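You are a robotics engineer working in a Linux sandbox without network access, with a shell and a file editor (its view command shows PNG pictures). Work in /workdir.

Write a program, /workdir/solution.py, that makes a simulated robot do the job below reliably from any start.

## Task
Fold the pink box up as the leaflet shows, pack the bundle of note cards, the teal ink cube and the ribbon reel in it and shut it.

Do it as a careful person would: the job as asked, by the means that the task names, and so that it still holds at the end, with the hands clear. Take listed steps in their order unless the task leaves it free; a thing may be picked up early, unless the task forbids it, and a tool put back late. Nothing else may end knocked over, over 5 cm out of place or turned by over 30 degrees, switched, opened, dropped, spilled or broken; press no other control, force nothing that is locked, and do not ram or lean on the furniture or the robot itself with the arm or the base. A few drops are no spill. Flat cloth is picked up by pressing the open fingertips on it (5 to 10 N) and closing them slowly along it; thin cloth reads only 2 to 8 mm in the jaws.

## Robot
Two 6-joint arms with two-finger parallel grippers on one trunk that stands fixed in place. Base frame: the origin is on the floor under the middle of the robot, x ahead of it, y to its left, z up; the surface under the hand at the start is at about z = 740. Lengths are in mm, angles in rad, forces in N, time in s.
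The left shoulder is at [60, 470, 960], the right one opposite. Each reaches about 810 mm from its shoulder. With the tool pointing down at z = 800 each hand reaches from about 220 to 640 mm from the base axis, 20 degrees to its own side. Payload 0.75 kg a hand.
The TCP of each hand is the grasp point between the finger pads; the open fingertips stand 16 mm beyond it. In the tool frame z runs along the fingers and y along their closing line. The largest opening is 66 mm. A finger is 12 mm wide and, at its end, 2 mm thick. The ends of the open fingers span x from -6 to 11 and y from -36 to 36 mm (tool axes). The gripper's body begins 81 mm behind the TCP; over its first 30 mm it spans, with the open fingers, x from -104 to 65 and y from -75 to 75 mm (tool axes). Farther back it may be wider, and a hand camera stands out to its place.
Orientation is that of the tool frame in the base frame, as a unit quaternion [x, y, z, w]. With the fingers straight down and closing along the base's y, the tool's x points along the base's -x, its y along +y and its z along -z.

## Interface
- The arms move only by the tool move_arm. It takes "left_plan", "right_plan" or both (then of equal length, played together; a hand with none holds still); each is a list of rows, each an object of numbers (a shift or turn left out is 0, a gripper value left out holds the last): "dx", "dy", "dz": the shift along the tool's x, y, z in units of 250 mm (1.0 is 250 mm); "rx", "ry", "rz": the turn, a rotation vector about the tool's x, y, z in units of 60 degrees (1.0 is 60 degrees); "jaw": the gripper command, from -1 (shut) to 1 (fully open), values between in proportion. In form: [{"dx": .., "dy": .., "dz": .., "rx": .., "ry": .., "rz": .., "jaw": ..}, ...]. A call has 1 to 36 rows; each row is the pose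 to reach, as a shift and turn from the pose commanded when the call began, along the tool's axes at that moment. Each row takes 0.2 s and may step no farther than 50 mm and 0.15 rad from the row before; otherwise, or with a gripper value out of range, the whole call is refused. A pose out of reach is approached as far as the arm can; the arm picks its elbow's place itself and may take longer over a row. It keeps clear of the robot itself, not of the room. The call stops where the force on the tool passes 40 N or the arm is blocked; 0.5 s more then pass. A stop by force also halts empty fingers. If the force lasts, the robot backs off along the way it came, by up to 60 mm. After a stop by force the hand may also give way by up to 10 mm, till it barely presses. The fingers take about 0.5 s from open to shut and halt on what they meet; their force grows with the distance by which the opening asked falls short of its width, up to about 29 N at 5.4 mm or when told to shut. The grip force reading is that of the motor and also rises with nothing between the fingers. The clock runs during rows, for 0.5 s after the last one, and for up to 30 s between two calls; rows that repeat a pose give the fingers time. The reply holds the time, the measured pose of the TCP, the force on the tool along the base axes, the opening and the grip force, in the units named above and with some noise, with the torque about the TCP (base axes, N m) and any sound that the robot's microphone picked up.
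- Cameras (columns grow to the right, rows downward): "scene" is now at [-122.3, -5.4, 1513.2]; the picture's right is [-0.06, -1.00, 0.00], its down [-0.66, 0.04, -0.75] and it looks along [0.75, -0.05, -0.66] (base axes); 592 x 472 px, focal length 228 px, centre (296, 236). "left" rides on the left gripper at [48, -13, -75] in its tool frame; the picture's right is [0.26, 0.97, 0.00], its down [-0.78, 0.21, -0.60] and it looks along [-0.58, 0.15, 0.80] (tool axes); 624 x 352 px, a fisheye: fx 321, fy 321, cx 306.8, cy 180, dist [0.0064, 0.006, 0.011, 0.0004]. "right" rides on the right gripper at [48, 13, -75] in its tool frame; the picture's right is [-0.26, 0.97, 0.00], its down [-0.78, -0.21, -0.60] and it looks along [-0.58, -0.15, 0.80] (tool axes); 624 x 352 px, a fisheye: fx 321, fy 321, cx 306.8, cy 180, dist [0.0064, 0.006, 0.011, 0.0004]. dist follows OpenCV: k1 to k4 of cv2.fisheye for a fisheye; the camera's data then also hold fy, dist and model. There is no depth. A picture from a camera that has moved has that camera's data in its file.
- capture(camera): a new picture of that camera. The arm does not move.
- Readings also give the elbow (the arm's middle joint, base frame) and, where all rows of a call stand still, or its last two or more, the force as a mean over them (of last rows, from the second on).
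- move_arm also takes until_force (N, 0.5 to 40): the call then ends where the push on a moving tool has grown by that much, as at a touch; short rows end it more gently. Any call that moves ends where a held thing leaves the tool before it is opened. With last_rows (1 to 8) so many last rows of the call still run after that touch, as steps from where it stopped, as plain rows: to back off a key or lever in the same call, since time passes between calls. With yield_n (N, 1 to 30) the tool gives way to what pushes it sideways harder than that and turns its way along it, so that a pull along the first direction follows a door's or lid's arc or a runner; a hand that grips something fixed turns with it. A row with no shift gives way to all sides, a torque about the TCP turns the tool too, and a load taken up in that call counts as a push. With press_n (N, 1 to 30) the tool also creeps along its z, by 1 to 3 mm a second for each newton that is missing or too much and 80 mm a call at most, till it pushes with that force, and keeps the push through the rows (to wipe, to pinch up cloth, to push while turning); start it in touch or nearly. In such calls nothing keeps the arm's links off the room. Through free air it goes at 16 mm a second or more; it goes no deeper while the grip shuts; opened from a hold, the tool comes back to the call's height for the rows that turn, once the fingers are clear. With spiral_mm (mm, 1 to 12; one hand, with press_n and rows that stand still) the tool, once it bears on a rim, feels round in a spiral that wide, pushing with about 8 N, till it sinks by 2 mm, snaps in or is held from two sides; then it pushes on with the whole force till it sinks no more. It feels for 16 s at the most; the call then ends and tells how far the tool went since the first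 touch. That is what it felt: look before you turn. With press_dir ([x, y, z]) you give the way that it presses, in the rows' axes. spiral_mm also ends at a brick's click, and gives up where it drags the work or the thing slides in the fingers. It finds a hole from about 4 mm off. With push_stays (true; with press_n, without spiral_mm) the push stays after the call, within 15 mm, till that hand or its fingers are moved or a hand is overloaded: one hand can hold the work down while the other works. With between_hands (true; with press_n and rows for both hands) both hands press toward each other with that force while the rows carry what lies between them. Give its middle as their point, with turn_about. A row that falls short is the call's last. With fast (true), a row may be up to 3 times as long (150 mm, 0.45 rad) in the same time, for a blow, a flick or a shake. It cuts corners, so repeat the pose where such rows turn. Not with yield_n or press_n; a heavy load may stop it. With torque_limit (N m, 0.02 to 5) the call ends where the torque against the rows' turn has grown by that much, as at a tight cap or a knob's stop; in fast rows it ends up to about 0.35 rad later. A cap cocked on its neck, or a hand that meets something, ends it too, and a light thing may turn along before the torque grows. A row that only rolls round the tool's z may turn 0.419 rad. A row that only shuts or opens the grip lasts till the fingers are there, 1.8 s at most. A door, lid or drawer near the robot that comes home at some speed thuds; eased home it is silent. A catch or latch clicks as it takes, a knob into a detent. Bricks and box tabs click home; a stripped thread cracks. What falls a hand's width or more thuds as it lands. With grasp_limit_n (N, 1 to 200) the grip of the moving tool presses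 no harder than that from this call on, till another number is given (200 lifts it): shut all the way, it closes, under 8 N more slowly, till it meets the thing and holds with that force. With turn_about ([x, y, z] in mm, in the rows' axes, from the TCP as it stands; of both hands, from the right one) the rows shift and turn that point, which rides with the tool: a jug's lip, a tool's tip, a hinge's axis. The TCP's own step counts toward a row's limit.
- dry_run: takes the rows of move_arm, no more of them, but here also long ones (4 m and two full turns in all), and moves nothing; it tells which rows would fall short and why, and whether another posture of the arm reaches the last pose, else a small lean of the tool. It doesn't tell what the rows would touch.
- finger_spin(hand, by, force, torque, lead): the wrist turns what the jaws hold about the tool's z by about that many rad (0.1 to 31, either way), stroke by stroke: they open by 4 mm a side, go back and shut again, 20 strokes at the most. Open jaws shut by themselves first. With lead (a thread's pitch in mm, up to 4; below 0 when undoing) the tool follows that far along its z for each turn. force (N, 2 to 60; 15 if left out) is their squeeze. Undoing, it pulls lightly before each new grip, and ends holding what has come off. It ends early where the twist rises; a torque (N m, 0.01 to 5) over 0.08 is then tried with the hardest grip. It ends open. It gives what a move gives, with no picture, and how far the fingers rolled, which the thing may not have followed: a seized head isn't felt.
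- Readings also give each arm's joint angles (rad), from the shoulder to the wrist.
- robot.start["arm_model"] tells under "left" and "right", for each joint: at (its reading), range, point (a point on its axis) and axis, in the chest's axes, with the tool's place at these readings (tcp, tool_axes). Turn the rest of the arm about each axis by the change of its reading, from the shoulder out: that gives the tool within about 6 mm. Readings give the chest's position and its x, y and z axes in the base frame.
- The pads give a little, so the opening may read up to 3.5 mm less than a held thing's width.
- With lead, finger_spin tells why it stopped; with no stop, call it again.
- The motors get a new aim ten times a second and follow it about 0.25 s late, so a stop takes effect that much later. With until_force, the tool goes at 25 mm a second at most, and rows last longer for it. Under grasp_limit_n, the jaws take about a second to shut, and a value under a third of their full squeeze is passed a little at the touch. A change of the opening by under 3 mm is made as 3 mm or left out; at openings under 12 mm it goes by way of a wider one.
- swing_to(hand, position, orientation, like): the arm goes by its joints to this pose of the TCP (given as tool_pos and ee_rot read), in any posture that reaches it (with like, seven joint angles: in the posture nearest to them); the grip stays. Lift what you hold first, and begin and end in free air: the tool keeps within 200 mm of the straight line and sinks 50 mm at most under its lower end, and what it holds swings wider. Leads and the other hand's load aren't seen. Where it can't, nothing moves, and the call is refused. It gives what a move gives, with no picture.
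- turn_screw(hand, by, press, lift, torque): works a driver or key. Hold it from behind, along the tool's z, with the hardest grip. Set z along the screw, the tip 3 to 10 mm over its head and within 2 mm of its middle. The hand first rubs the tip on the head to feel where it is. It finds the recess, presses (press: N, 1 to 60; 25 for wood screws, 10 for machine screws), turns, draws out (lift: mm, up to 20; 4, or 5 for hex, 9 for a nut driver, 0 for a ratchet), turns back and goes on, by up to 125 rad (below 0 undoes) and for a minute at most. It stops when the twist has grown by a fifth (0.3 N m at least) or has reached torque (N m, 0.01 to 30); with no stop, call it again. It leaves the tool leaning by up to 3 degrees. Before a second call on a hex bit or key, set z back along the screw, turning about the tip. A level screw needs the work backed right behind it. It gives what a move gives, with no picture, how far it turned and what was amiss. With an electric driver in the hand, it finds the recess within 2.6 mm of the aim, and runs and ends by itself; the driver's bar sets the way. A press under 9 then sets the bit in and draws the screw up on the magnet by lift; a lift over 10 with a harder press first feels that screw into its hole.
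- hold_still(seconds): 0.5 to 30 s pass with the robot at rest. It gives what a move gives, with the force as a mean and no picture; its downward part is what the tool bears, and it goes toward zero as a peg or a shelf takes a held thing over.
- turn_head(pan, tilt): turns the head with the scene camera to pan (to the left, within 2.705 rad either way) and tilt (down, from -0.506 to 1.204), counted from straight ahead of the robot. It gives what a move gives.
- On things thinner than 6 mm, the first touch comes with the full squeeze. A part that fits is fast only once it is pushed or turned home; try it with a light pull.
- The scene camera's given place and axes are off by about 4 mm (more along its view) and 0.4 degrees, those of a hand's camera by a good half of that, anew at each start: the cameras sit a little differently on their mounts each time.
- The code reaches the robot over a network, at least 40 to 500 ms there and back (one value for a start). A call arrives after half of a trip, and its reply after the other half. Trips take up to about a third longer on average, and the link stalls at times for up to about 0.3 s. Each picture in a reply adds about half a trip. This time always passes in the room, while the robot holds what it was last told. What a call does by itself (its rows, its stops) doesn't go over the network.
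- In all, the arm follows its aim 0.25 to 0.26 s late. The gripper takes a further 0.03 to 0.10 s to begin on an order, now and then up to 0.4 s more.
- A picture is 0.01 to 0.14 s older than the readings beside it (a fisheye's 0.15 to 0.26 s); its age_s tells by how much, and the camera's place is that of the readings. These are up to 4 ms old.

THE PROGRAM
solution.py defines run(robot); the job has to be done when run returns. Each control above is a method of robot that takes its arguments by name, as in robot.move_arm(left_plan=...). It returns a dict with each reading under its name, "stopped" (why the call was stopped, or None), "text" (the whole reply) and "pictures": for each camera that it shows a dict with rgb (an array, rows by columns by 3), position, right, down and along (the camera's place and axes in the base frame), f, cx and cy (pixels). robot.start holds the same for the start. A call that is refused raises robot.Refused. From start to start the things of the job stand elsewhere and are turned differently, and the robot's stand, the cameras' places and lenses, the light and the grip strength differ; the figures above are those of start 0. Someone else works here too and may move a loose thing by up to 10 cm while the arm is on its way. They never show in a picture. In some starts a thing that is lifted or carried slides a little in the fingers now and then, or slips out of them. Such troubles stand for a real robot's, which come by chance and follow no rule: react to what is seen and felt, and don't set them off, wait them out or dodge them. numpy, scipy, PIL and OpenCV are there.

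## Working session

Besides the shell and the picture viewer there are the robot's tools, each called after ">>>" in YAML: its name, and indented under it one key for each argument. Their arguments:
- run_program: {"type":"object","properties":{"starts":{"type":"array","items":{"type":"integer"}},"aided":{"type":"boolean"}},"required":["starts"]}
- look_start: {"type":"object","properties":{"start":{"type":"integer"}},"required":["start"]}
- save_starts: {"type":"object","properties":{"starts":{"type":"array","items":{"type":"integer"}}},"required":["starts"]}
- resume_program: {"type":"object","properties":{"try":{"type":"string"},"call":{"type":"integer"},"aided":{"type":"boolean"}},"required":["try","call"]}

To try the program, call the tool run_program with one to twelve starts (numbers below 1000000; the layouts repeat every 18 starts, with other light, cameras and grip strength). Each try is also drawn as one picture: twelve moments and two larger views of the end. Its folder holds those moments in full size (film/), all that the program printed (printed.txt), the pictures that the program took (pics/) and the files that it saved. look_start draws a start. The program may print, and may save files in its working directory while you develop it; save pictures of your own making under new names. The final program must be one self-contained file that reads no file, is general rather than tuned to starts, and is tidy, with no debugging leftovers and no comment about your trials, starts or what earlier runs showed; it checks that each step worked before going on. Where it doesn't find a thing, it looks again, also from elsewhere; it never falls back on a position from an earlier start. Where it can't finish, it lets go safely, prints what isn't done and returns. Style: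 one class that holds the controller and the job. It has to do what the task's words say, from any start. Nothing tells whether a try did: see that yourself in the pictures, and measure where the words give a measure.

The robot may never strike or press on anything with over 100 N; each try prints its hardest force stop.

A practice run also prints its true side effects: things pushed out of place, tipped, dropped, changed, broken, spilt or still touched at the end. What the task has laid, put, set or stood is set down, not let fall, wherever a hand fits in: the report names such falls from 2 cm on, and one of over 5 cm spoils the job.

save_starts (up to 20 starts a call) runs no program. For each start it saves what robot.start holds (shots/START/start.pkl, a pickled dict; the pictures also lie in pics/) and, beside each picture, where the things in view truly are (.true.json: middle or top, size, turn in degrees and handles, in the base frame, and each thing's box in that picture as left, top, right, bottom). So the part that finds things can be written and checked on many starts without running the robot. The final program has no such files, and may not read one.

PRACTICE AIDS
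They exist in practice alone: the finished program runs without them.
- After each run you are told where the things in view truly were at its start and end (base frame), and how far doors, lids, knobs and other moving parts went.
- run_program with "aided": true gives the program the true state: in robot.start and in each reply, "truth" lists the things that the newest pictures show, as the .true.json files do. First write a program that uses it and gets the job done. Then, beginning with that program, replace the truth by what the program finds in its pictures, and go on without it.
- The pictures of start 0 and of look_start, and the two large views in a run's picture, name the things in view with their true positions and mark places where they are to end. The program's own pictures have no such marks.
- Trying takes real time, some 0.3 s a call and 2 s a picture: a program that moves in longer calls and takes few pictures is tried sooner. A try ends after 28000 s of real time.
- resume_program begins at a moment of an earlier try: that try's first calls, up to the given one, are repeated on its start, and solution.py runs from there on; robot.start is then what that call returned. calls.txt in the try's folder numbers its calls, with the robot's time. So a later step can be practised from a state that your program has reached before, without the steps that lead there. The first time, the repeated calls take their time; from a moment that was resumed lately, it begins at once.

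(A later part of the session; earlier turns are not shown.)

>>> run_program:
  starts: [0,3,6,10,12,15]
  aided: true

```text
start 0: the program ran to its end; ended at 1337 s after 548 calls; force stops 0; side effects: none; picture: runs/079_start0/film.png
truly, at the start (base frame, mm): pink box middle [361.0, -77.0, 741.0], turned 179.0 degrees; bundle of note cards middle [596.0, 139.0, 757.0], turned -103.0 degrees; pink box inside top [361.0, -78.0, 743.0], turned 179.0 degrees; teal ink cube middle [506.0, 159.0, 757.0], turned -103.0 degrees; ribbon reel middle [432.0, 176.0, 757.0], turned -103.0 degrees; folded yellow t-shirt middle [431.0, 411.0, 792.0], turned -90.0 degrees; pink box front wall middle [363.0, 32.0, 741.0], turned to -0.0 degrees (shut 90.0, open 0.0); pink box right side middle [243.0, -75.0, 741.0], turned to -0.0 degrees (shut 90.0, open 0.0); folded yellow t-shirt middle [437.0, 405.0, 771.0], turned -89.0 degrees; pink box inner wall middle [363.0, 91.0, 741.0], turned to -0.0 degrees (shut 90.0, open 0.0); pink box wall top middle [363.0, 61.0, 741.0], turned to -0.0 degrees (shut 90.0, open 0.0); order board middle [520.0, 156.0, 744.0], turned -103.0 degrees; pink box back wall middle [360.0, -185.0, 741.0], turned to -0.0 degrees (shut 90.0, open 0.0); pink box right front ear middle [245.0, 32.0, 741.0], turned to -0.0 degrees (shut 90.0, open 0.0); pink box left side middle [479.0, -78.0, 741.0], turned to -0.0 degrees (shut 90.0, open 0.0); folded yellow t-shirt middle [440.0, 409.0, 750.0], turned -91.0 degrees
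truly, at the end (base frame, mm): pink box middle [346.0, -13.0, 741.0], turned 180.0 degrees; bundle of note cards middle [379.0, 7.0, 751.0], turned -179.0 degrees; pink box inside top [346.0, -15.0, 743.0], turned 180.0 degrees; teal ink cube middle [310.0, 15.0, 751.0], turned -180.0 degrees; ribbon reel middle [315.0, -51.0, 751.0], turned -178.0 degrees; folded yellow t-shirt middle [431.0, 411.0, 792.0], turned -90.0 degrees; folded yellow t-shirt middle [437.0, 405.0, 771.0], turned -89.0 degrees; folded yellow t-shirt middle [440.0, 409.0, 750.0], turned -91.0 degrees; pink box lid flap middle [346.0, -191.0, 936.0], turned to 52.7 degrees (shut 90.0, open 0.0); pink box lid middle [346.0, -166.0, 848.0], turned to 18.1 degrees (shut 90.0, open 0.0); pink box left lid wing middle [433.0, -149.0, 860.0], turned to 89.9 degrees (shut 90.0, open 0.0); teal letter peg middle [457.0, -767.0, 762.0], turned -90.0 degrees; pink box right lid wing middle [259.0, -149.0, 860.0], turned to 90.0 degrees (shut 90.0, open 0.0); pink box wall top middle [346.0, 66.0, 795.0], turned to 80.4 degrees (shut 90.0, open 0.0); pink box front wall middle [346.0, 69.0, 768.0], turned to 89.5 degrees (shut 90.0, open 0.0); pink box right front ear middle [284.0, 65.0, 768.0], turned to 89.6 degrees (shut 90.0, open 0.0)
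truly, parts that move: pink box front wall turns from 90 (shut) to 0 (open) degrees: -0 at the start, -3.4 to 90.8 on the way, 89.5 at the end; pink box right side turns from 90 (shut) to 0 (open) degrees: -0 at the start, -0 to 147 on the way, 89.2 at the end; pink box inner wall turns from 90 (shut) to 0 (open) degrees: -0 at the start, -1.5 to 109.9 on the way, 98.7 at the end; pink box wall top turns from 90 (shut) to 0 (open) degrees: -0 at the start, -0.2 to 97.3 on the way, 80.4 at the end; pink box back wall turns from 90 (shut) to 0 (open) degrees: -0 at the start, -0.5 to 91.2 on the way, 45.3 at the end; pink box right front ear turns from 90 (shut) to 0 (open) degrees: -0 at the start, -28.2 to 145 on the way, 89.6 at the end; pink box left side turns from 90 (shut) to 0 (open) degrees: -0 at the start, -0 to 143.6 on the way, 88.8 at the end; pink box right back ear turns from 90 (shut) to 0 (open) degrees: 0 at the start, -28.1 to 146.4 on the way, 86.3 at the end
shut the lid: the box is not as it should be
shut the lid: the right hand cannot reach [-96. -10.  81.]
shut the lid: the right hand cannot reach [-224.   66.  240.]
shut the lid: the right hand cannot reach [-96. -10.  81.]
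shut the lid: the right hand cannot reach [-96. -10.  81.]
Not done: shut the lid

start 3: the program ran to its end; ended at 1180 s after 491 calls; force stops 0; side effects: none; picture: runs/079_start3/film.png
truly, at the start (base frame, mm): pink box middle [428.0, -132.0, 741.0], turned -168.0 degrees; bundle of note cards middle [440.0, 149.0, 757.0], turned 70.0 degrees; pink box inside top [429.0, -134.0, 743.0], turned -168.0 degrees; teal ink cube middle [527.0, 118.0, 757.0], turned 70.0 degrees; ribbon reel middle [598.0, 92.0, 757.0], turned 70.0 degrees; pink box back wall middle [451.0, -238.0, 741.0], turned to -0.0 degrees (shut 90.0, open 0.0); pink box right back ear middle [336.0, -262.0, 741.0], turned to 0.0 degrees (shut 90.0, open 0.0); pink box right side middle [313.0, -157.0, 741.0], turned to 0.0 degrees (shut 90.0, open 0.0); folded yellow t-shirt middle [431.0, 361.0, 792.0], turned -90.0 degrees; folded yellow t-shirt middle [437.0, 355.0, 771.0], turned -89.0 degrees; pink box lid middle [473.0, -339.0, 741.0], turned to 0.0 degrees (shut 90.0, open 0.0); pink box right lid wing middle [369.0, -365.0, 741.0], turned to 0.0 degrees (shut 90.0, open 0.0); order board middle [514.0, 123.0, 744.0], turned 70.0 degrees; pink box inner wall middle [393.0, 32.0, 741.0], turned to -0.0 degrees (shut 90.0, open 0.0); pink box left back ear middle [566.0, -212.0, 741.0], turned to 0.0 degrees (shut 90.0, open 0.0); folded yellow t-shirt middle [440.0, 359.0, 750.0], turned -91.0 degrees
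truly, at the end (base frame, mm): pink box middle [349.0, -14.0, 741.0], turned -179.0 degrees; bundle of note cards middle [381.0, 1.0, 751.0], turned 2.0 degrees; pink box inside top [349.0, -16.0, 743.0], turned -179.0 degrees; teal ink cube middle [314.0, 13.0, 751.0], turned 1.0 degrees; ribbon reel middle [316.0, -49.0, 751.0], turned -7.0 degrees; folded yellow t-shirt middle [431.0, 361.0, 792.0], turned -90.0 degrees; folded yellow t-shirt middle [437.0, 355.0, 771.0], turned -89.0 degrees; folded yellow t-shirt middle [440.0, 359.0, 750.0], turned -91.0 degrees; pink box lid flap middle [351.0, -192.0, 935.0], turned to 55.6 degrees (shut 90.0, open 0.0); pink box lid middle [351.0, -168.0, 847.0], turned to 18.0 degrees (shut 90.0, open 0.0); pink box left lid wing middle [437.0, -150.0, 860.0], turned to 90.0 degrees (shut 90.0, open 0.0); pink box right lid wing middle [263.0, -152.0, 860.0], turned to 89.4 degrees (shut 90.0, open 0.0); pink box wall top middle [348.0, 64.0, 795.0], turned to 81.0 degrees (shut 90.0, open 0.0); pink box front wall middle [348.0, 68.0, 768.0], turned to 89.5 degrees (shut 90.0, open 0.0); pink box right front ear middle [285.0, 64.0, 769.0], turned to 89.6 degrees (shut 90.0, open 0.0); pink box inner wall middle [348.0, 61.0, 769.0], turned to 98.2 degrees (shut 90.0, open 0.0)
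truly, parts that move: pink box back wall turns from 90 (shut) to 0 (open) degrees: -0 at the start, -0.3 to 91.3 on the way, 45 at the end; pink box right back ear turns from 90 (shut) to 0 (open) degrees: 0 at the start, -28.2 to 146.3 on the way, 86.2 at the end; pink box right side turns from 90 (shut) to 0 (open) degrees: 0 at the start, 0 to 147 on the way, 88.9 at the end; pink box lid turns from 90 (shut) to 0 (open) degrees: 0 at the start, -4.9 to 39.2 on the way, 18 at the end; pink box right lid wing turns from 90 (shut) to 0 (open) degrees: 0 at the start, -0.2 to 151.8 on the way, 89.4 at the end; pink box inner wall turns from 90 (shut) to 0 (open) degrees: -0 at the start, -1.4 to 109.4 on the way, 98.2 at the end; pink box left back ear turns from 90 (shut) to 0 (open) degrees: 0 at the start, -21.4 to 147.2 on the way, 86.7 at the end; pink box left side turns from 90 (shut) to 0 (open) degrees: 0 at the start, 0 to 144.1 on the way, 88.8 at the end
shut the lid: the box is not as it should be
shut the lid: the right hand cannot reach [-96. -10.  81.]
shut the lid: the right hand cannot reach [-96. -10.  81.]
shut the lid: the right hand cannot reach [-96. -10.  81.]
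shut the lid: the right hand cannot reach [-96. -10.  81.]
Not done: shut the lid

start 6: the program ran to its end; ended at 164 s after 68 calls; force stops 0; side effects: none; picture: runs/079_start6/film.png
truly, at the start (base frame, mm): pink box middle [356.0, -197.0, 741.0], turned -149.0 degrees; bundle of note cards middle [551.0, 75.0, 757.0], turned -119.0 degrees; pink box inside top [357.0, -199.0, 743.0], turned -149.0 degrees; teal ink cube middle [471.0, 120.0, 757.0], turned -119.0 degrees; ribbon reel middle [404.0, 157.0, 757.0], turned -119.0 degrees; pink box back wall middle [413.0, -290.0, 741.0], turned to -0.0 degrees (shut 90.0, open 0.0); pink box left back ear middle [513.0, -228.0, 741.0], turned to 0.0 degrees (shut 90.0, open 0.0); pink box lid middle [466.0, -378.0, 741.0], turned to 0.0 degrees (shut 90.0, open 0.0); pink box left lid wing middle [559.0, -325.0, 741.0], turned to 0.0 degrees (shut 90.0, open 0.0); pink box left side middle [458.0, -136.0, 741.0], turned to 0.0 degrees (shut 90.0, open 0.0); pink box right back ear middle [311.0, -350.0, 741.0], turned to 0.0 degrees (shut 90.0, open 0.0); pink box right lid wing middle [376.0, -437.0, 741.0], turned to 0.0 degrees (shut 90.0, open 0.0); pink box right side middle [255.0, -259.0, 741.0], turned to -0.0 degrees (shut 90.0, open 0.0); pink box lid flap middle [517.0, -462.0, 741.0], turned to 0.0 degrees (shut 90.0, open 0.0); pink box front wall middle [300.0, -105.0, 741.0], turned to -0.0 degrees (shut 90.0, open 0.0); pink box left front ear middle [402.0, -44.0, 741.0], turned to -0.0 degrees (shut 90.0, open 0.0)
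truly, at the end (base frame, mm): pink box middle [357.0, -198.0, 742.0], turned -149.0 degrees; bundle of note cards middle [551.0, 75.0, 757.0], turned -119.0 degrees; pink box inside top [358.0, -199.0, 743.0], turned -149.0 degrees; teal ink cube middle [471.0, 120.0, 757.0], turned -119.0 degrees; pink box inner wall middle [270.0, -55.0, 741.0], turned to 0.0 degrees (shut 90.0, open 0.0); pink box wall top middle [285.0, -80.0, 742.0], turned to -0.0 degrees (shut 90.0, open 0.0); pink box lid middle [466.0, -379.0, 741.0], turned to 0.0 degrees (shut 90.0, open 0.0); pink box front wall middle [301.0, -105.0, 742.0], turned to -0.0 degrees (shut 90.0, open 0.0); pink box back wall middle [413.0, -291.0, 741.0], turned to 0.0 degrees (shut 90.0, open 0.0); pink box right lid wing middle [376.0, -437.0, 741.0], turned to 0.0 degrees (shut 90.0, open 0.0); pink box lid flap middle [517.0, -463.0, 741.0], turned to 0.0 degrees (shut 90.0, open 0.0); pink box left lid wing middle [560.0, -326.0, 741.0], turned to 0.0 degrees (shut 90.0, open 0.0); pink box right front ear middle [200.0, -167.0, 742.0], turned to 0.0 degrees (shut 90.0, open 0.0); pink box left front ear middle [402.0, -45.0, 742.0], turned to 0.0 degrees (shut 90.0, open 0.0); pink box right back ear middle [311.0, -351.0, 742.0], turned to 0.0 degrees (shut 90.0, open 0.0); pink box left back ear middle [513.0, -229.0, 741.0], turned to 0.0 degrees (shut 90.0, open 0.0)
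truly, parts that move: pink box back wall turns from 90 (shut) to 0 (open) degrees: -0 at the start, -0 to -0 on the way, 0 at the end; pink box left back ear turns from 90 (shut) to 0 (open) degrees: 0 at the start, 0 to 0 on the way, 0 at the end; pink box lid turns from 90 (shut) to 0 (open) degrees: 0 at the start, 0 to 0 on the way, 0 at the end; pink box left lid wing turns from 90 (shut) to 0 (open) degrees: 0 at the start, 0 to 0 on the way, 0 at the end; pink box left side turns from 90 (shut) to 0 (open) degrees: 0 at the start, 0 to 0 on the way, -0 at the end; pink box right back ear turns from 90 (shut) to 0 (open) degrees: 0 at the start, 0 to 0 on the way, 0 at the end; pink box right lid wing turns from 90 (shut) to 0 (open) degrees: 0 at the start, 0 to 0 on the way, 0 at the end; pink box right side turns from 90 (shut) to 0 (open) degrees: -0 at the start, -0 to -0 on the way, 0 at the end
measure the arms: a pose was out of reach
measure the arms: a pose was out of reach
measure the arms: a pose was out of reach
measure the arms: a pose was out of reach
measure the arms: a pose was out of reach
Not done: measure the arms, fold up a side, turn in an ear, lift the front wall, roll in the inner wall, lift the back wall, fold in a wing, fold in the flap, pack the bundle of note cards, pack the teal ink cube, pack the ribbon reel, shut the lid

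start 10: the program ran to its end; ended at 1623 s after 658 calls; force stops 1, the hardest at 40 N; side effects: tee pile was pushed out of place; order board was pushed out of place; picture: runs/079_start10/film.png
truly, at the start (base frame, mm): pink box middle [367.0, -301.0, 741.0], turned 176.0 degrees; bundle of note cards middle [473.0, 83.0, 757.0], turned -86.0 degrees; pink box inside top [367.0, -302.0, 743.0], turned 176.0 degrees; teal ink cube middle [381.0, 77.0, 757.0], turned -86.0 degrees; ribbon reel middle [305.0, 71.0, 757.0], turned -86.0 degrees; order board middle [395.0, 78.0, 744.0], turned -86.0 degrees; pink box left back ear middle [478.0, -415.0, 741.0], turned to 0.0 degrees (shut 90.0, open 0.0); pink box left side middle [485.0, -308.0, 741.0], turned to 0.0 degrees (shut 90.0, open 0.0); pink box back wall middle [360.0, -409.0, 741.0], turned to -0.0 degrees (shut 90.0, open 0.0); pink box left lid wing middle [461.0, -522.0, 741.0], turned to 0.0 degrees (shut 90.0, open 0.0); pink box left front ear middle [492.0, -201.0, 741.0], turned to -0.0 degrees (shut 90.0, open 0.0); pink box lid middle [354.0, -511.0, 741.0], turned to 0.0 degrees (shut 90.0, open 0.0); pink box inner wall middle [378.0, -133.0, 741.0], turned to -0.0 degrees (shut 90.0, open 0.0); pink box front wall middle [374.0, -193.0, 741.0], turned to -0.0 degrees (shut 90.0, open 0.0); folded yellow t-shirt middle [381.0, 311.0, 792.0], turned -90.0 degrees; pink box wall top middle [376.0, -163.0, 741.0], turned to -0.0 degrees (shut 90.0, open 0.0)
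truly, at the end (base frame, mm): pink box middle [344.0, 153.0, 741.0], turned 150.0 degrees; bundle of note cards middle [349.0, 188.0, 751.0], turned 150.0 degrees; pink box inside top [344.0, 151.0, 743.0], turned 150.0 degrees; teal ink cube middle [319.0, 242.0, 760.0], turned 150.0 degrees; ribbon reel middle [304.0, 214.0, 751.0], turned 141.0 degrees; pink box lid flap middle [303.0, 82.0, 933.0], turned to 79.2 degrees (shut 90.0, open 0.0); pink box lid middle [288.0, 57.0, 855.0], turned to 51.0 degrees (shut 90.0, open 0.0); pink box right lid wing middle [223.0, 119.0, 856.0], turned to 87.9 degrees (shut 90.0, open 0.0); folded yellow t-shirt middle [433.0, 417.0, 792.0], turned -118.0 degrees; folded yellow t-shirt middle [432.0, 415.0, 771.0], turned -117.0 degrees; pink box right front ear middle [330.0, 252.0, 768.0], turned to 89.6 degrees (shut 90.0, open 0.0); pink box back wall middle [294.0, 66.0, 760.0], turned to 44.8 degrees (shut 90.0, open 0.0); pink box left side middle [424.0, 106.0, 768.0], turned to 89.2 degrees (shut 90.0, open 0.0); pink box wall top middle [384.0, 221.0, 795.0], turned to 82.1 degrees (shut 90.0, open 0.0); folded yellow t-shirt middle [442.0, 416.0, 724.0], turned -120.0 degrees; pink box right back ear middle [250.0, 116.0, 768.0], turned to 86.7 degrees (shut 90.0, open 0.0)
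truly, parts that move: pink box left back ear turns from 90 (shut) to 0 (open) degrees: 0 at the start, -21.9 to 147.6 on the way, 89.8 at the end; pink box left side turns from 90 (shut) to 0 (open) degrees: 0 at the start, 0 to 144.3 on the way, 89.2 at the end; pink box back wall turns from 90 (shut) to 0 (open) degrees: -0 at the start, -0.5 to 91.6 on the way, 44.8 at the end; pink box left lid wing turns from 90 (shut) to 0 (open) degrees: 0 at the start, 0 to 151.7 on the way, 88.9 at the end; pink box left front ear turns from 90 (shut) to 0 (open) degrees: -0 at the start, -22 to 144.8 on the way, 90.8 at the end; pink box lid turns from 90 (shut) to 0 (open) degrees: 0 at the start, -5.5 to 91.5 on the way, 51 at the end; pink box inner wall turns from 90 (shut) to 0 (open) degrees: -0 at the start, -1 to 109.2 on the way, 97.1 at the end; pink box front wall turns from 90 (shut) to 0 (open) degrees: -0 at the start, -2 to 90.6 on the way, 89.5 at the end
fold up a side: a pose was out of reach
shut the lid: stopped in row 9 (left hand): the force on the tool passed its limit at 40 N (the readings are from after the stop); the commanded pose is now the measured one
shut the lid: the box is not as it should be
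shut the lid: the right hand cannot reach [102. 335. 240.]
shut the lid: the right hand cannot reach [-96. -10.  81.]
shut the lid: the right hand cannot reach [-368.  168.  240.]
Not done: shut the lid

start 12: the program ran to its end; ended at 1076 s after 449 calls; force stops 1, the hardest at 40 N; side effects: none; picture: runs/079_start12/film.png
truly, at the start (base frame, mm): pink box middle [354.0, 5.0, 741.0], turned -156.0 degrees; bundle of note cards middle [514.0, 237.0, 757.0], turned -111.0 degrees; pink box inside top [355.0, 3.0, 743.0], turned -156.0 degrees; teal ink cube middle [428.0, 270.0, 757.0], turned -111.0 degrees; ribbon reel middle [357.0, 297.0, 757.0], turned -111.0 degrees; pink box back wall middle [398.0, -94.0, 741.0], turned to -0.0 degrees (shut 90.0, open 0.0); pink box right side middle [246.0, -42.0, 741.0], turned to -0.0 degrees (shut 90.0, open 0.0); pink box left side middle [462.0, 52.0, 741.0], turned to 0.0 degrees (shut 90.0, open 0.0); pink box front wall middle [311.0, 104.0, 741.0], turned to -0.0 degrees (shut 90.0, open 0.0); pink box right back ear middle [289.0, -141.0, 741.0], turned to 0.0 degrees (shut 90.0, open 0.0); pink box left back ear middle [505.0, -46.0, 741.0], turned to 0.0 degrees (shut 90.0, open 0.0); folded yellow t-shirt middle [381.0, 511.0, 792.0], turned -90.0 degrees; pink box wall top middle [299.0, 132.0, 741.0], turned to -0.0 degrees (shut 90.0, open 0.0); pink box right front ear middle [203.0, 56.0, 741.0], turned to -0.0 degrees (shut 90.0, open 0.0); pink box left front ear middle [419.0, 151.0, 741.0], turned to -0.0 degrees (shut 90.0, open 0.0); folded yellow t-shirt middle [387.0, 505.0, 771.0], turned -89.0 degrees
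truly, at the end (base frame, mm): pink box middle [326.0, -69.0, 742.0], turned -176.0 degrees; bundle of note cards middle [514.0, 237.0, 757.0], turned -111.0 degrees; pink box inside top [326.0, -71.0, 743.0], turned -176.0 degrees; teal ink cube middle [428.0, 270.0, 757.0], turned -111.0 degrees; ribbon reel middle [357.0, 297.0, 757.0], turned -111.0 degrees; pink box wall top middle [320.0, 9.0, 795.0], turned to 79.3 degrees (shut 90.0, open 0.0); pink box inner wall middle [320.0, 5.0, 770.0], turned to 99.8 degrees (shut 90.0, open 0.0); pink box front wall middle [319.0, 12.0, 768.0], turned to 89.6 degrees (shut 90.0, open 0.0); folded yellow t-shirt middle [381.0, 511.0, 792.0], turned -90.0 degrees; folded yellow t-shirt middle [387.0, 505.0, 771.0], turned -89.0 degrees; pink box right front ear middle [257.0, 4.0, 769.0], turned to 89.6 degrees (shut 90.0, open 0.0); pink box left side middle [418.0, -62.0, 768.0], turned to 88.8 degrees (shut 90.0, open 0.0); folded yellow t-shirt middle [390.0, 510.0, 750.0], turned -91.0 degrees; pink box right side middle [234.0, -76.0, 768.0], turned to 88.9 degrees (shut 90.0, open 0.0); pink box left back ear middle [395.0, -144.0, 769.0], turned to 86.0 degrees (shut 90.0, open 0.0); pink box right back ear middle [269.0, -154.0, 769.0], turned to 85.9 degrees (shut 90.0, open 0.0)
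truly, parts that move: pink box back wall turns from 90 (shut) to 0 (open) degrees: -0 at the start, -0.9 to 0.7 on the way, -0.3 at the end; pink box right side turns from 90 (shut) to 0 (open) degrees: -0 at the start, -0 to 146.7 on the way, 88.9 at the end; pink box left side turns from 90 (shut) to 0 (open) degrees: 0 at the start, 0 to 143 on the way, 88.8 at the end; pink box front wall turns from 90 (shut) to 0 (open) degrees: -0 at the start, -2.8 to 90.9 on the way, 89.6 at the end; pink box right back ear turns from 90 (shut) to 0 (open) degrees: 0 at the start, -27.9 to 146.9 on the way, 85.9 at the end; pink box left back ear turns from 90 (shut) to 0 (open) degrees: 0 at the start, -18.4 to 147 on the way, 86 at the end; pink box wall top turns from 90 (shut) to 0 (open) degrees: -0 at the start, -0.2 to 97.2 on the way, 79.3 at the end; pink box right front ear turns from 90 (shut) to 0 (open) degrees: -0 at the start, -27.9 to 146.5 on the way, 89.6 at the end
measure the arms: the left hand cannot reach [ -0. 160.   8.]
lift the back wall: stopped in row 5 (left hand): the force on the tool passed its limit at 40 N (the readings are from after the stop); the commanded pose is now the measured one
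lift the back wall: the right hand cannot reach [ 215. -360.  240.]
lift the back wall: the right hand cannot reach [264. 294. 240.]
lift the back wall: the right hand cannot reach [ 72. 374. 240.]
lift the back wall: the right hand cannot reach [ 36. 387. 240.]
Not done: lift the back wall, fold in a wing, fold in the flap, pack the bundle of note cards, pack the teal ink cube, pack the ribbon reel, shut the lid

start 15: the program ran to its end; ended at 1258 s after 530 calls; force stops 0; side effects: none; picture: runs/079_start15/film.png
truly, at the start (base frame, mm): pink box middle [379.0, -216.0, 741.0], turned 151.0 degrees; bundle of note cards middle [515.0, 97.0, 757.0], turned -95.0 degrees; pink box inside top [378.0, -218.0, 743.0], turned 151.0 degrees; teal ink cube middle [424.0, 105.0, 757.0], turned -95.0 degrees; ribbon reel middle [348.0, 111.0, 757.0], turned -95.0 degrees; order board middle [438.0, 103.0, 744.0], turned -95.0 degrees; pink box right side middle [276.0, -159.0, 741.0], turned to 0.0 degrees (shut 90.0, open 0.0); pink box right front ear middle [328.0, -65.0, 741.0], turned to -0.0 degrees (shut 90.0, open 0.0); pink box front wall middle [432.0, -121.0, 741.0], turned to -0.0 degrees (shut 90.0, open 0.0); pink box right back ear middle [224.0, -253.0, 741.0], turned to 0.0 degrees (shut 90.0, open 0.0); pink box wall top middle [446.0, -95.0, 741.0], turned to -0.0 degrees (shut 90.0, open 0.0); pink box inner wall middle [460.0, -69.0, 741.0], turned to -0.0 degrees (shut 90.0, open 0.0); folded yellow t-shirt middle [381.0, 311.0, 792.0], turned -90.0 degrees; pink box back wall middle [327.0, -311.0, 741.0], turned to -0.0 degrees (shut 90.0, open 0.0); folded yellow t-shirt middle [387.0, 305.0, 771.0], turned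 -89.0 degrees; pink box left side middle [483.0, -273.0, 741.0], turned to -0.0 degrees (shut 90.0, open 0.0)
truly, at the end (base frame, mm): pink box middle [350.0, -28.0, 741.0], turned 179.0 degrees; bundle of note cards middle [382.0, -5.0, 751.0], turned 179.0 degrees; pink box inside top [350.0, -29.0, 743.0], turned 179.0 degrees; teal ink cube middle [316.0, 3.0, 751.0], turned 179.0 degrees; ribbon reel middle [314.0, -63.0, 751.0], turned -172.0 degrees; folded yellow t-shirt middle [381.0, 311.0, 792.0], turned -90.0 degrees; folded yellow t-shirt middle [387.0, 305.0, 771.0], turned -89.0 degrees; folded yellow t-shirt middle [390.0, 309.0, 750.0], turned -91.0 degrees; pink box lid flap middle [347.0, -207.0, 935.0], turned to 53.8 degrees (shut 90.0, open 0.0); pink box lid middle [347.0, -182.0, 847.0], turned to 17.9 degrees (shut 90.0, open 0.0); pink box left lid wing middle [434.0, -167.0, 859.0], turned to 90.1 degrees (shut 90.0, open 0.0); pink box right lid wing middle [260.0, -164.0, 859.0], turned to 89.7 degrees (shut 90.0, open 0.0); pink box leaflet middle [722.0, -488.0, 873.0], turned -85.0 degrees; pink box wall top middle [352.0, 51.0, 795.0], turned to 80.2 degrees (shut 90.0, open 0.0); order board middle [438.0, 104.0, 744.0], turned -95.0 degrees; pink box right front ear middle [289.0, 52.0, 769.0], turned to 89.6 degrees (shut 90.0, open 0.0)
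truly, parts that move: pink box right side turns from 90 (shut) to 0 (open) degrees: 0 at the start, 0 to 147.4 on the way, 88.8 at the end; pink box right front ear turns from 90 (shut) to 0 (open) degrees: -0 at the start, -30.2 to 146.4 on the way, 89.6 at the end; pink box front wall turns from 90 (shut) to 0 (open) degrees: -0 at the start, -2.2 to 91 on the way, 90.6 at the end; pink box right back ear turns from 90 (shut) to 0 (open) degrees: 0 at the start, -30.2 to 145.8 on the way, 85.9 at the end; pink box wall top turns from 90 (shut) to 0 (open) degrees: -0 at the start, -0.2 to 97.1 on the way, 80.2 at the end; pink box inner wall turns from 90 (shut) to 0 (open) degrees: -0 at the start, -1.6 to 109.7 on the way, 98.9 at the end; pink box back wall turns from 90 (shut) to 0 (open) degrees: -0 at the start, -0.3 to 91.2 on the way, 44.8 at the end; pink box left side turns from 90 (shut) to 0 (open) degrees: -0 at the start, -0 to 143.3 on the way, 88.8 at the end
shut the lid: the box is not as it should be
shut the lid: the right hand cannot reach [-96. -10.  81.]
shut the lid: the right hand cannot reach [-96. -10.  81.]
shut the lid: the right hand cannot reach [-96. -10.  81.]
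shut the lid: the right hand cannot reach [-96. -10.  81.]
Not done: shut the lid
```

```bash
cd /workdir; wc -l dev/packer.py; sed -n 1,420p dev/packer.py
```

```text
1179 dev/packer.py
"""Folds the pink mailer box, packs the three goods in it and shuts it.

One filter holds the box's place, the angle of every crease and the errors of the arms and cameras. It is
kept up to date by matching the card's outline to pictures. The job is planned in the box's own frame: u runs
across the box (away from the robot), v towards its front wall, z up from the table. Lengths are in mm,
forces in N and the angles of creases and tools in degrees.
"""
import itertools
import re

import cv2
import numpy as np
from scipy.spatial.transform import Rotation as Rot

LEFT, RIGHT = HANDS = ('left', 'right')
OTHER = {LEFT: RIGHT, RIGHT: LEFT}
TABLE = 740.0
BOARD = 9.0
CARD = 3.0
WALL = 57.0
OPEN = 66.0
FREE = (0, 0, 0)
UP = np.array([0, 0, 1.])
REACH = 790.0
TRIES = 5

# The arm's moving joints, and how far each one trails its command (rad).
JOINTS = [0, 1, 3, 4, 5, 6]
SAG = np.array([0, -3.3, -1.5, -7, -4, 0]) / 1e3            # per N m of weight
PLAY = np.array([2.8, 9.5, 4.5, 3.1, 3.2, 3.8]) / 1e3       # by friction
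LOAD_PLAY = np.array([0, 1.65, 1.1, 0, 0, 0]) / 1e3         # more friction per N m
GIVE = np.array([6, 3.8, 3, 28, 8, 28]) / 1e3               # per N m of push


def both(half):
    return half + [(-u, v) for u, v in half[::-1]]


# The flat blank. Each panel has a parent, the coordinate that is constant along its crease, the value of
# that coordinate, and an outline. su and sv are the signs of u and v on which a panel lies.
PANELS = {
    'floor': (None, 'v', 0, both([(91.5, 81.6), (91.5, -81.6)])),
    'front': ('floor', 'v', 81.6, both([(93, 134.8), (93, 81.6)])),
    'rim': ('front', 'v', 134.8, both([(90, 141.4), (90, 134.8)])),
    'inner': ('rim', 'v', 141.4, both([(33, 194), (35, 197), (66, 197), (68, 194), (85.5, 194), (89, 141.4)])),
    'back': ('floor', 'v', -81.6, both([(90, -81.6), (90, -134.8)])),
    'lid': ('back', 'v', -134.8, both([(87.5, -134.8), (87.5, -288.5)])),
    'flap': ('lid', 'v', -288.5, both([(82, -288.5), (71, -333)])),
    **{('side', su): ('floor', 'u', su * 91.5, [(su * u, v) for u, v in [
        (91.5, 79.5), (145, 79.5), (145, -79.5), (91.5, -79.5)]]) for su in (1, -1)},
    **{('wing', su): ('lid', 'u', su * 87.3, [(su * u, v) for u, v in [
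        (87.3, -143), (98, -147), (108, -155), (120, -170), (132, -191), (132, -265), (87.3, -281)]])
       for su in (1, -1)},
    **{('ear', su, sv): (('side', su), 'v', sv * 78.2, [(su * u, sv * v) for u, v in [
        (94.5, 78.2), (94.5, 139.5), (133, 139.5), (143, 118), (143, 78.2)]]) for su in (1, -1) for sv in (1, -1)},
}
CREASES = list(PANELS)[1:]

# The goods: width in the jaws, length, and place in the box.
CARDS, CUBE, REEL = 'bundle of note cards', 'teal ink cube', 'ribbon reel'
GOODS = {CARDS: (52, 80, (31, 12)), CUBE: (34, 34, (-35, 30)), REEL: (46, 46, (-32, -40))}
GOODS_HEIGHT = 16.0
MAT_COLOUR = (115, 160, 135)

# Layout of the filter's state, with the doubt in each quantity at the start.
BOX = slice(0, 3)
OFFSET = {LEFT: slice(3, 9), RIGHT: slice(15, 21)}
MOUNT = {LEFT: slice(9, 15), RIGHT: slice(21, 27), 'scene': slice(27, 33)}
ANGLES = slice(33, 33 + len(CREASES))
ARM_SPREAD = [.02, .02, .03, .05, .04, .05] + [2.5] * 3 + [.004] * 3
SPREAD = np.array([30, 30, .15] + ARM_SPREAD * 2 + [4, 4, 5] + [.007] * 3 + [.3] * len(CREASES))
SHAKE = np.array([.4] * 3 + [.002] * 3)

# Where the box stands (base x, y) while its sides are folded, and from the front wall on.
FIRST_PLACE = (405, -182)
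SECOND_PLACE = (350, -90)


class Trouble(Exception):
    """A step did not go as it should."""


def turn(axis, degrees):
    return Rot.from_euler(axis, degrees, degrees=True).as_matrix()


def spin(vector):
    return cv2.Rodrigues(np.asarray(vector, float))[0]


def log(rotation):
    return Rot.from_matrix(rotation).as_rotvec()


def cos_sin(degrees):
    return np.cos(np.radians(degrees)), np.sin(np.radians(degrees))


def tool(to_v=0, to_u=0, roll=0):
    """Fingers down, rolled about the upright, the tips then leant towards +v and +u."""
    return turn('x', to_v) @ turn('y', -to_u) @ turn('z', roll) @ np.diag([-1., 1, -1])


def spring_back(angle):
    """Where a crease comes to rest after it has been held at angle for some seconds."""
    return .62 * (angle - 6)


def project(cam, points):
    x, y, z = np.moveaxis((points - cam['position']) @ cam['axes'], -1, 0)
    if cam.get('model') != 'fisheye':
        scale = cam['f'] / np.maximum(z, 1)
        return np.stack([cam['cx'] + x * scale, cam['cy'] + y * scale], -1)
    radius = np.hypot(x, y) + 1e-9
    angle = np.minimum(np.arctan2(radius, z), 1.6)
    scale = angle * np.polyval([*cam['dist'][::-1], 1], angle ** 2) / radius
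    return np.stack([cam['cx'] + cam['f'] * x * scale, cam['cy'] + cam['fy'] * y * scale], -1)


def sample(image, pixels):
    x, y = np.moveaxis(pixels, -1, 0).astype(np.float32)
    return cv2.remap(image.astype(np.float32), x, y, cv2.INTER_LINEAR)


def level_grid(us, vs, height):
    return np.stack(np.meshgrid(us, vs, [height], indexing='ij'), -1)[:, :, 0]


def morph(mask, how, size):
    return cv2.morphologyEx(mask.astype(np.uint8), how, np.ones((size, size), np.uint8)) > 0


def along_outline(outline, spacing=5):
    """Points on a closed outline, with the outward normal at each."""
    corners = np.array(outline, float)
    sides = np.roll(corners, -1, 0) - corners
    sense = np.sign(np.sum(corners[:, 0] * sides[:, 1] - corners[:, 1] * sides[:, 0]))
    points, normals = [], []
    for corner, side in zip(corners, sides):
        length = np.linalg.norm(side)
        count = max(1, int(length / spacing))
        points += [corner + side * k / count for k in range(count)]
        normals += [sense * np.array([side[1], -side[0]]) / length * (k > 0) for k in range(count)]
    return np.pad(points, ((0, 0), (0, 1))), np.pad(normals, ((0, 0), (0, 1)))


OUTLINES = {name: along_outline(panel[3]) for name, panel in PANELS.items()}


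def fold(angles):
    """Rotation and shift that take each panel from the flat blank to its place in the box frame."""
    frames = {None: (np.eye(3), CARD / 2 * UP)}
    for name, (parent, across, place, _) in PANELS.items():
        angle = np.radians(angles.get(name, 0)) * np.sign(place)
        crease, axis = ((place, 0, 0), (0, -angle, 0)) if across == 'u' else ((0, place, 0), (angle, 0, 0))
        rotation, shift = frames[parent]
        own = rotation @ spin(axis)
        frames[name] = (own, shift + (rotation - own) @ crease)
    return frames


def on_panel(name, point, angles):
    """Where a point of the flat blank lies when it is folded."""
    rotation, shift = fold(angles)[name]
    return rotation @ point + shift


def faces(eye, angles):
    """For each panel the outline of the face that a camera sees, and its outward normals."""
    frames = fold(angles)
    for name, (points, normals) in OUTLINES.items():
        rotation, shift = frames[name]
        points = points @ rotation.T + shift
        towards = rotation[:, 2] * np.sign((eye['position'] - points[0]) @ rotation[:, 2])
        yield points + towards * CARD / 2, normals @ rotation.T


def silhouette(eye, angles, shape):
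    mask = np.zeros(shape, np.uint8)
    for face, _ in faces(eye, angles):
        cv2.fillPoly(mask, [np.round(project(eye, face) * 8).astype(np.int32)], 1, shift=3)
    return mask.astype(np.float32)


def inside(middle):
    return abs(middle[0]) < 72 and abs(middle[1]) < 65


def top_of(name, heading, step):
    """How bright, teal and yellow a thing and the ground round it look from above."""
    width, length, _ = GOODS[name]
    span = np.arange(-(length * .6 + 8), length * .6 + 8.1, step)
    along, across, _ = np.moveaxis(level_grid(span - span.mean(), span - span.mean(), 0) @ turn('z', heading), -1, 0)
    radius = np.hypot(along, across)
    body = (np.abs(along) < length / 2) & (np.abs(across) < width / 2)
    layers = {CARDS: (.85 * body, 0 * body, 0 * body), CUBE: (0 * body, body, 0 * body),
              REEL: ((7 < radius) & (radius < 23), 0 * body, (7 < radius) & (radius < 17))}[name]
    return cv2.GaussianBlur(np.dstack(layers).astype(np.float32), (0, 0), 1.5)


class Packer:
    """The controller and the job."""

    def __init__(self, robot):
        self.robot = robot
        self.reading = robot.start
        self.arm = {}
        for hand in HANDS:
            model = robot.start['arm_model'][hand]
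            chest = np.array(robot.start['chest position'])
            arm = {key: np.array(model[key])[JOINTS] for key in ('at', 'range', 'point', 'axis')}
            arm['axis'] /= np.linalg.norm(arm['axis'], axis=1, keepdims=True)
            arm['point'] += chest
            arm['tcp'] = model['tcp'] + chest
            arm['tool'] = Rot.from_matrix(np.array(model['tool_axes']).T).as_matrix()
            self.arm[hand] = arm
        self.state = np.zeros(len(SPREAD))
        self.cover = np.diag(SPREAD ** 2)
        self.unsure = set()                                      # creases that have been worked since the last look
        self.command = {hand: (self.read_pose(hand)[0] + 2.5 * UP, tool()) for hand in HANDS}
        self.aim = {hand: self.joints(hand) for hand in HANDS}   # the motor angles that the command is meant to give
        self.lead = {hand: np.zeros((2, 6)) for hand in HANDS}   # learnt lag of each joint, going back and forth
        self.push = {hand: np.zeros(3) for hand in HANDS}
        self.gap = {hand: OPEN for hand in HANDS}
        self.squeeze = {hand: 0 for hand in HANDS}
        self.finger = {hand: 0 for hand in HANDS}                # the working finger: -1, 1, or 0 for between them
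        self.clicks = 0
        self.first_place = FIRST_PLACE

    # ------------------------------------------------------------------ kinematics

    def chain(self, hand, q):
        """Place and axes of the tool, and a point and the direction of each joint's axis."""
        arm = self.arm[hand]
        rotation, shift, points, axes = np.eye(3), np.zeros(3), [], []
        for point, axis, angle in zip(arm['point'], arm['axis'], q - arm['at']):
            points.append(rotation @ point + shift)
            axes.append(rotation @ axis)
            step = spin(axes[-1] * angle)
            rotation, shift = step @ rotation, step @ (shift - points[-1]) + points[-1]
        return rotation @ arm['tcp'] + shift, rotation @ arm['tool'], np.array(points), np.array(axes)

    def solve(self, hand, place, rotation, q):
        """Joint angles near q for a pose of the tool, or None where it is out of reach."""
        for _ in range(60):
            now, axes_now, points, axes = self.chain(hand, q)
            error = np.r_[place - now, 200 * log(rotation @ axes_now.T)]
            if np.linalg.norm(error) < .05:
                break
            slope = np.vstack([np.cross(axes, now - points).T, 200 * axes.T])
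            step = np.linalg.solve(slope.T @ slope + 25 * np.eye(6), slope.T @ error)
            q = np.clip(q + step * min(1, .3 / np.abs(step).max()), *self.arm[hand]['range'].T)
        return q if np.linalg.norm(error) < 1 else None

    def read_pose(self, hand):
        return np.array(self.reading[hand + '_tool_pos']), Rot.from_quat(self.reading[hand + '_ee_rot']).as_matrix()

    def opening(self, hand):
        return self.reading[hand + '_finger_gap']

    def joints(self, hand):
        """The joint angles that the motors read."""
        q = np.array(self.reading[hand + '_joint angles'])[JOINTS]
        exact = self.solve(hand, *self.read_pose(hand), q)
        return q if exact is None else exact

    def box_frame(self, state=None):
        x, y, yaw = (self.state if state is None else state)[BOX]
        return np.array([x, y, TABLE]), spin(yaw * UP)

    def from_base(self, point, axes=np.eye(3)):
        """A pose given as base x, y and height over the table, in the box frame."""
        origin, box = self.box_frame()
        return (point + TABLE * UP - origin) @ box, box.T @ axes

    def tip_offset(self, hand, gap):
        """The working point: between the fingertips, or the inner edge of one of them."""
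        return np.array([3, self.finger[hand] * max(gap, 0) / 2, 16])

    def tip_pose(self, hand, q, gap, state=None):
        """Working point and axes of the tool in the box frame, for motor angles q."""
        state = self.state if state is None else state
        place, rotation = self.chain(hand, q + state[OFFSET[hand]])[:2]
        origin, box = self.box_frame(state)
        return (place + rotation @ self.tip_offset(hand, gap) - origin) @ box, box.T @ rotation

    def tip(self, hand):
        return self.tip_pose(hand, self.joints(hand), self.opening(hand))[0]

    def clearance(self, hand, state=None):
        """Height of the lowest corner of the fingertips over the table."""
        gap = self.opening(hand)
        tip, axes = self.tip_pose(hand, self.joints(hand), gap, state)
        middle = tip - axes[:, 1] * self.finger[hand] * gap / 2
        return middle[2] - 5 * abs(axes[2, 0]) - (gap / 2 + 1.7) * abs(axes[2, 1])

    def motor_angles(self, hand, tip, rotation, gap, near):
        origin, box = self.box_frame()
        place = origin + box @ (tip - rotation @ self.tip_offset(hand, gap))
        offset = self.state[OFFSET[hand]]
        q = self.solve(hand, place, box @ rotation, near + offset)
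        return None if q is None else q - offset

    def posture(self, hand, tip, axes, gap=OPEN):
        """Motor angles for a pose with the wrist unflipped and room to spare, or None."""
        for roll in (0, -2, 2):
            near = np.array([self.aim[hand][0], .6, 1, 0, 1.5, roll])
            q = self.motor_angles(hand, np.array(tip, float), axes, gap, near)
            if q is not None and q[1] < 1.17 and q[2] > .25 and abs(q[3]) < 1.5 and q[4] > 0:
                return q
        return None

    def room(self, hand, poses):
        """How near to the end of its range (rad) the wrist comes along poses; negative if they are out of reach."""
        q, least = self.posture(hand, *poses[0], CARD), np.inf
        for tip, axes in poses:
            q = None if q is None else self.motor_angles(hand, tip, axes, CARD, q)
            if q is None:
                return -1
            least = min(least, np.abs(self.arm[hand]['range'][-1] - q[-1]).min())
        return least

    def overdrive(self, hand, q, going, tip_push):
        """The pose to command so that the soft joints get to q and give the push asked."""
        place, _, points, axes = self.chain(hand, q)
        masses = ((.8, (points[1] + points[2]) / 2, 1), (.5, (points[2] + points[4]) / 2, 2),
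                  (.9, .6 * points[4] + .4 * place, 5))

        def torque(point, force):
            return (np.cross(point - points, force) * axes).sum(1) / 1e3

        weight = sum(torque(point, -9.81 * mass * UP) * (np.arange(6) <= last) for mass, point, last in masses)
        work = torque(place, self.box_frame()[1] @ tip_push)
        back, forth = self.lead[hand]
        return self.chain(hand, q + GIVE * work + SAG * weight + going * (PLAY + LOAD_PLAY * np.abs(weight - work))
                          + back + (forth - back) * (going + 1) / 2)[:2]

    # ------------------------------------------------------------------ motion

    def move(self, step=20, dwell=1, **routes):
        """Runs routes of (tip, axes, gap, push) in the box frame; what is None or left out stays as it is."""
        stations = {hand: [] for hand in routes}
        last = {hand: (*self.tip_pose(hand, self.aim[hand], self.gap[hand]), self.gap[hand], self.push[hand])
                for hand in routes}
        for legs in zip(*routes.values()):
            ends = {hand: [old if new is None else np.array(new, float)
                           for old, new in zip(last[hand], [*leg, None, None, None])]
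                    for hand, leg in zip(routes, legs)}
            count = int(np.ceil(max(max(np.linalg.norm(end[0] - last[hand][0]) / step,
                                        np.linalg.norm(log(last[hand][1].T @ end[1])) / .11,
                                        np.linalg.norm(end[3] - last[hand][3]) / 4, 1)
                                    for hand, end in ends.items())))
            for hand, (tip, axes, gap, push) in ends.items():
                tip0, axes0, gap0, push0 = last[hand]
                stations[hand] += [(tip0 + (tip - tip0) * t, axes0 @ spin(log(axes0.T @ axes) * t),
                                    gap0 + (gap - gap0) * t, push0 + (push - push0) * t)
                                   for t in np.arange(1, count + 1) / count]
            last = ends
        plans, aims, going = {}, {}, {}
        for hand, route in stations.items():
            plans[hand], going[hand] = [], np.zeros(6)
            q = self.aim[hand] if self.push[hand].any() else self.joints(hand)
            for tip, axes, gap, push in route + route[-1:] * dwell:
                before, q = q, self.motor_angles(hand, tip, axes, gap, q)
                if q is None:
                    raise Trouble(f'the {hand} hand cannot reach {tip.round()}')
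                going[hand] = np.clip(going[hand] + (q - before) / .002, -1, 1)
                plans[hand].append((*self.overdrive(hand, q, going[hand], push), gap))
            plans[hand].append((*self.overdrive(hand, q, going[hand] * push.any(), push), gap))
            aims[hand] = q
        for hand in routes:
            self.aim[hand], self.gap[hand], self.push[hand] = aims[hand], last[hand][2], last[hand][3]
        self.play(plans)
        for hand in routes:
            if not self.push[hand].any():
                lag = np.clip(aims[hand] - self.joints(hand), -.01, .01) * (np.abs(going[hand]) > .9)
                self.lead[hand] += lag * np.array([.3 - .15 * going[hand], .3 + .15 * going[hand]])

    def row(self, hand, place, axes, gap):
        place0, axes0 = self.command[hand]
        jaw = -1 if self.squeeze[hand] else np.clip(2 * gap / OPEN - 1, -1, 1)
        values = np.r_[(place - place0) @ axes0 / 250, log(axes0.T @ axes) / np.radians(60), jaw]
        return dict(zip(('dx', 'dy', 'dz', 'rx', 'ry', 'rz', 'jaw'), values.tolist()))

    def play(self, plans):
        """Sends commanded poses as rows, splitting steps that would be too long."""
        rows = {hand: [self.command[hand]] for hand in plans}
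        sources = []
        for index, poses in enumerate(zip(*plans.values())):
            steps = [(rows[hand][-1], place - rows[hand][-1][0], log(rows[hand][-1][1].T @ axes), gap)
                     for hand, (place, axes, gap) in zip(plans, poses)]
            count = 1 + int(max(max(np.linalg.norm(shift) / 48, np.linalg.norm(twist) / .145)
                                for _, shift, twist, _ in steps))
            sources += [index] * count
            for hand, (row, shift, twist, gap) in zip(plans, steps):
                rows[hand] += [(row[0] + shift * t, row[1] @ spin(twist * t), gap)
                               for t in np.arange(1, count + 1) / count]
        for first in range(0, len(sources), 36):
            parts = {hand: rows[hand][first + 1:first + 37] for hand in plans}
            self.reading = self.robot.move_arm(
                **{hand + '_plan': [self.row(hand, *pose) for pose in part] for hand, part in parts.items()},
                grasp_limit_n=max(self.squeeze[hand] for hand in plans) or 200)
            self.command.update({hand: part[-1][:2] for hand, part in parts.items()})
            self.clicks += self.reading['text'].count('click')
            why = self.reading['stopped'] or ''
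            if why or 'out of reach' in self.reading['text']:
                # A stop takes the command of both hands back to where they are.
                rest = {hand: plans.get(hand) or [(*self.command[hand], self.gap[hand])] * (sources[-1] + 1)
                        for hand in (HANDS if why else plans)}
                self.command.update({hand: self.read_pose(hand) for hand in rest})
                row = re.search(r'row (\d+) \((\w+) hand', why)
                if 'left the tool' in why and row and not self.squeeze[row[2]]:
                    return self.play({hand: plan[sources[first + int(row[1]) - 1]:] for hand, plan in rest.items()})
                for hand in rest:
                    self.aim[hand], self.push[hand] = self.joints(hand), np.zeros(3)
                raise Trouble(why or 'a pose was out of reach')

    def go(self, hand, *legs, **how):
        self.move(**{hand: legs}, **how)
```

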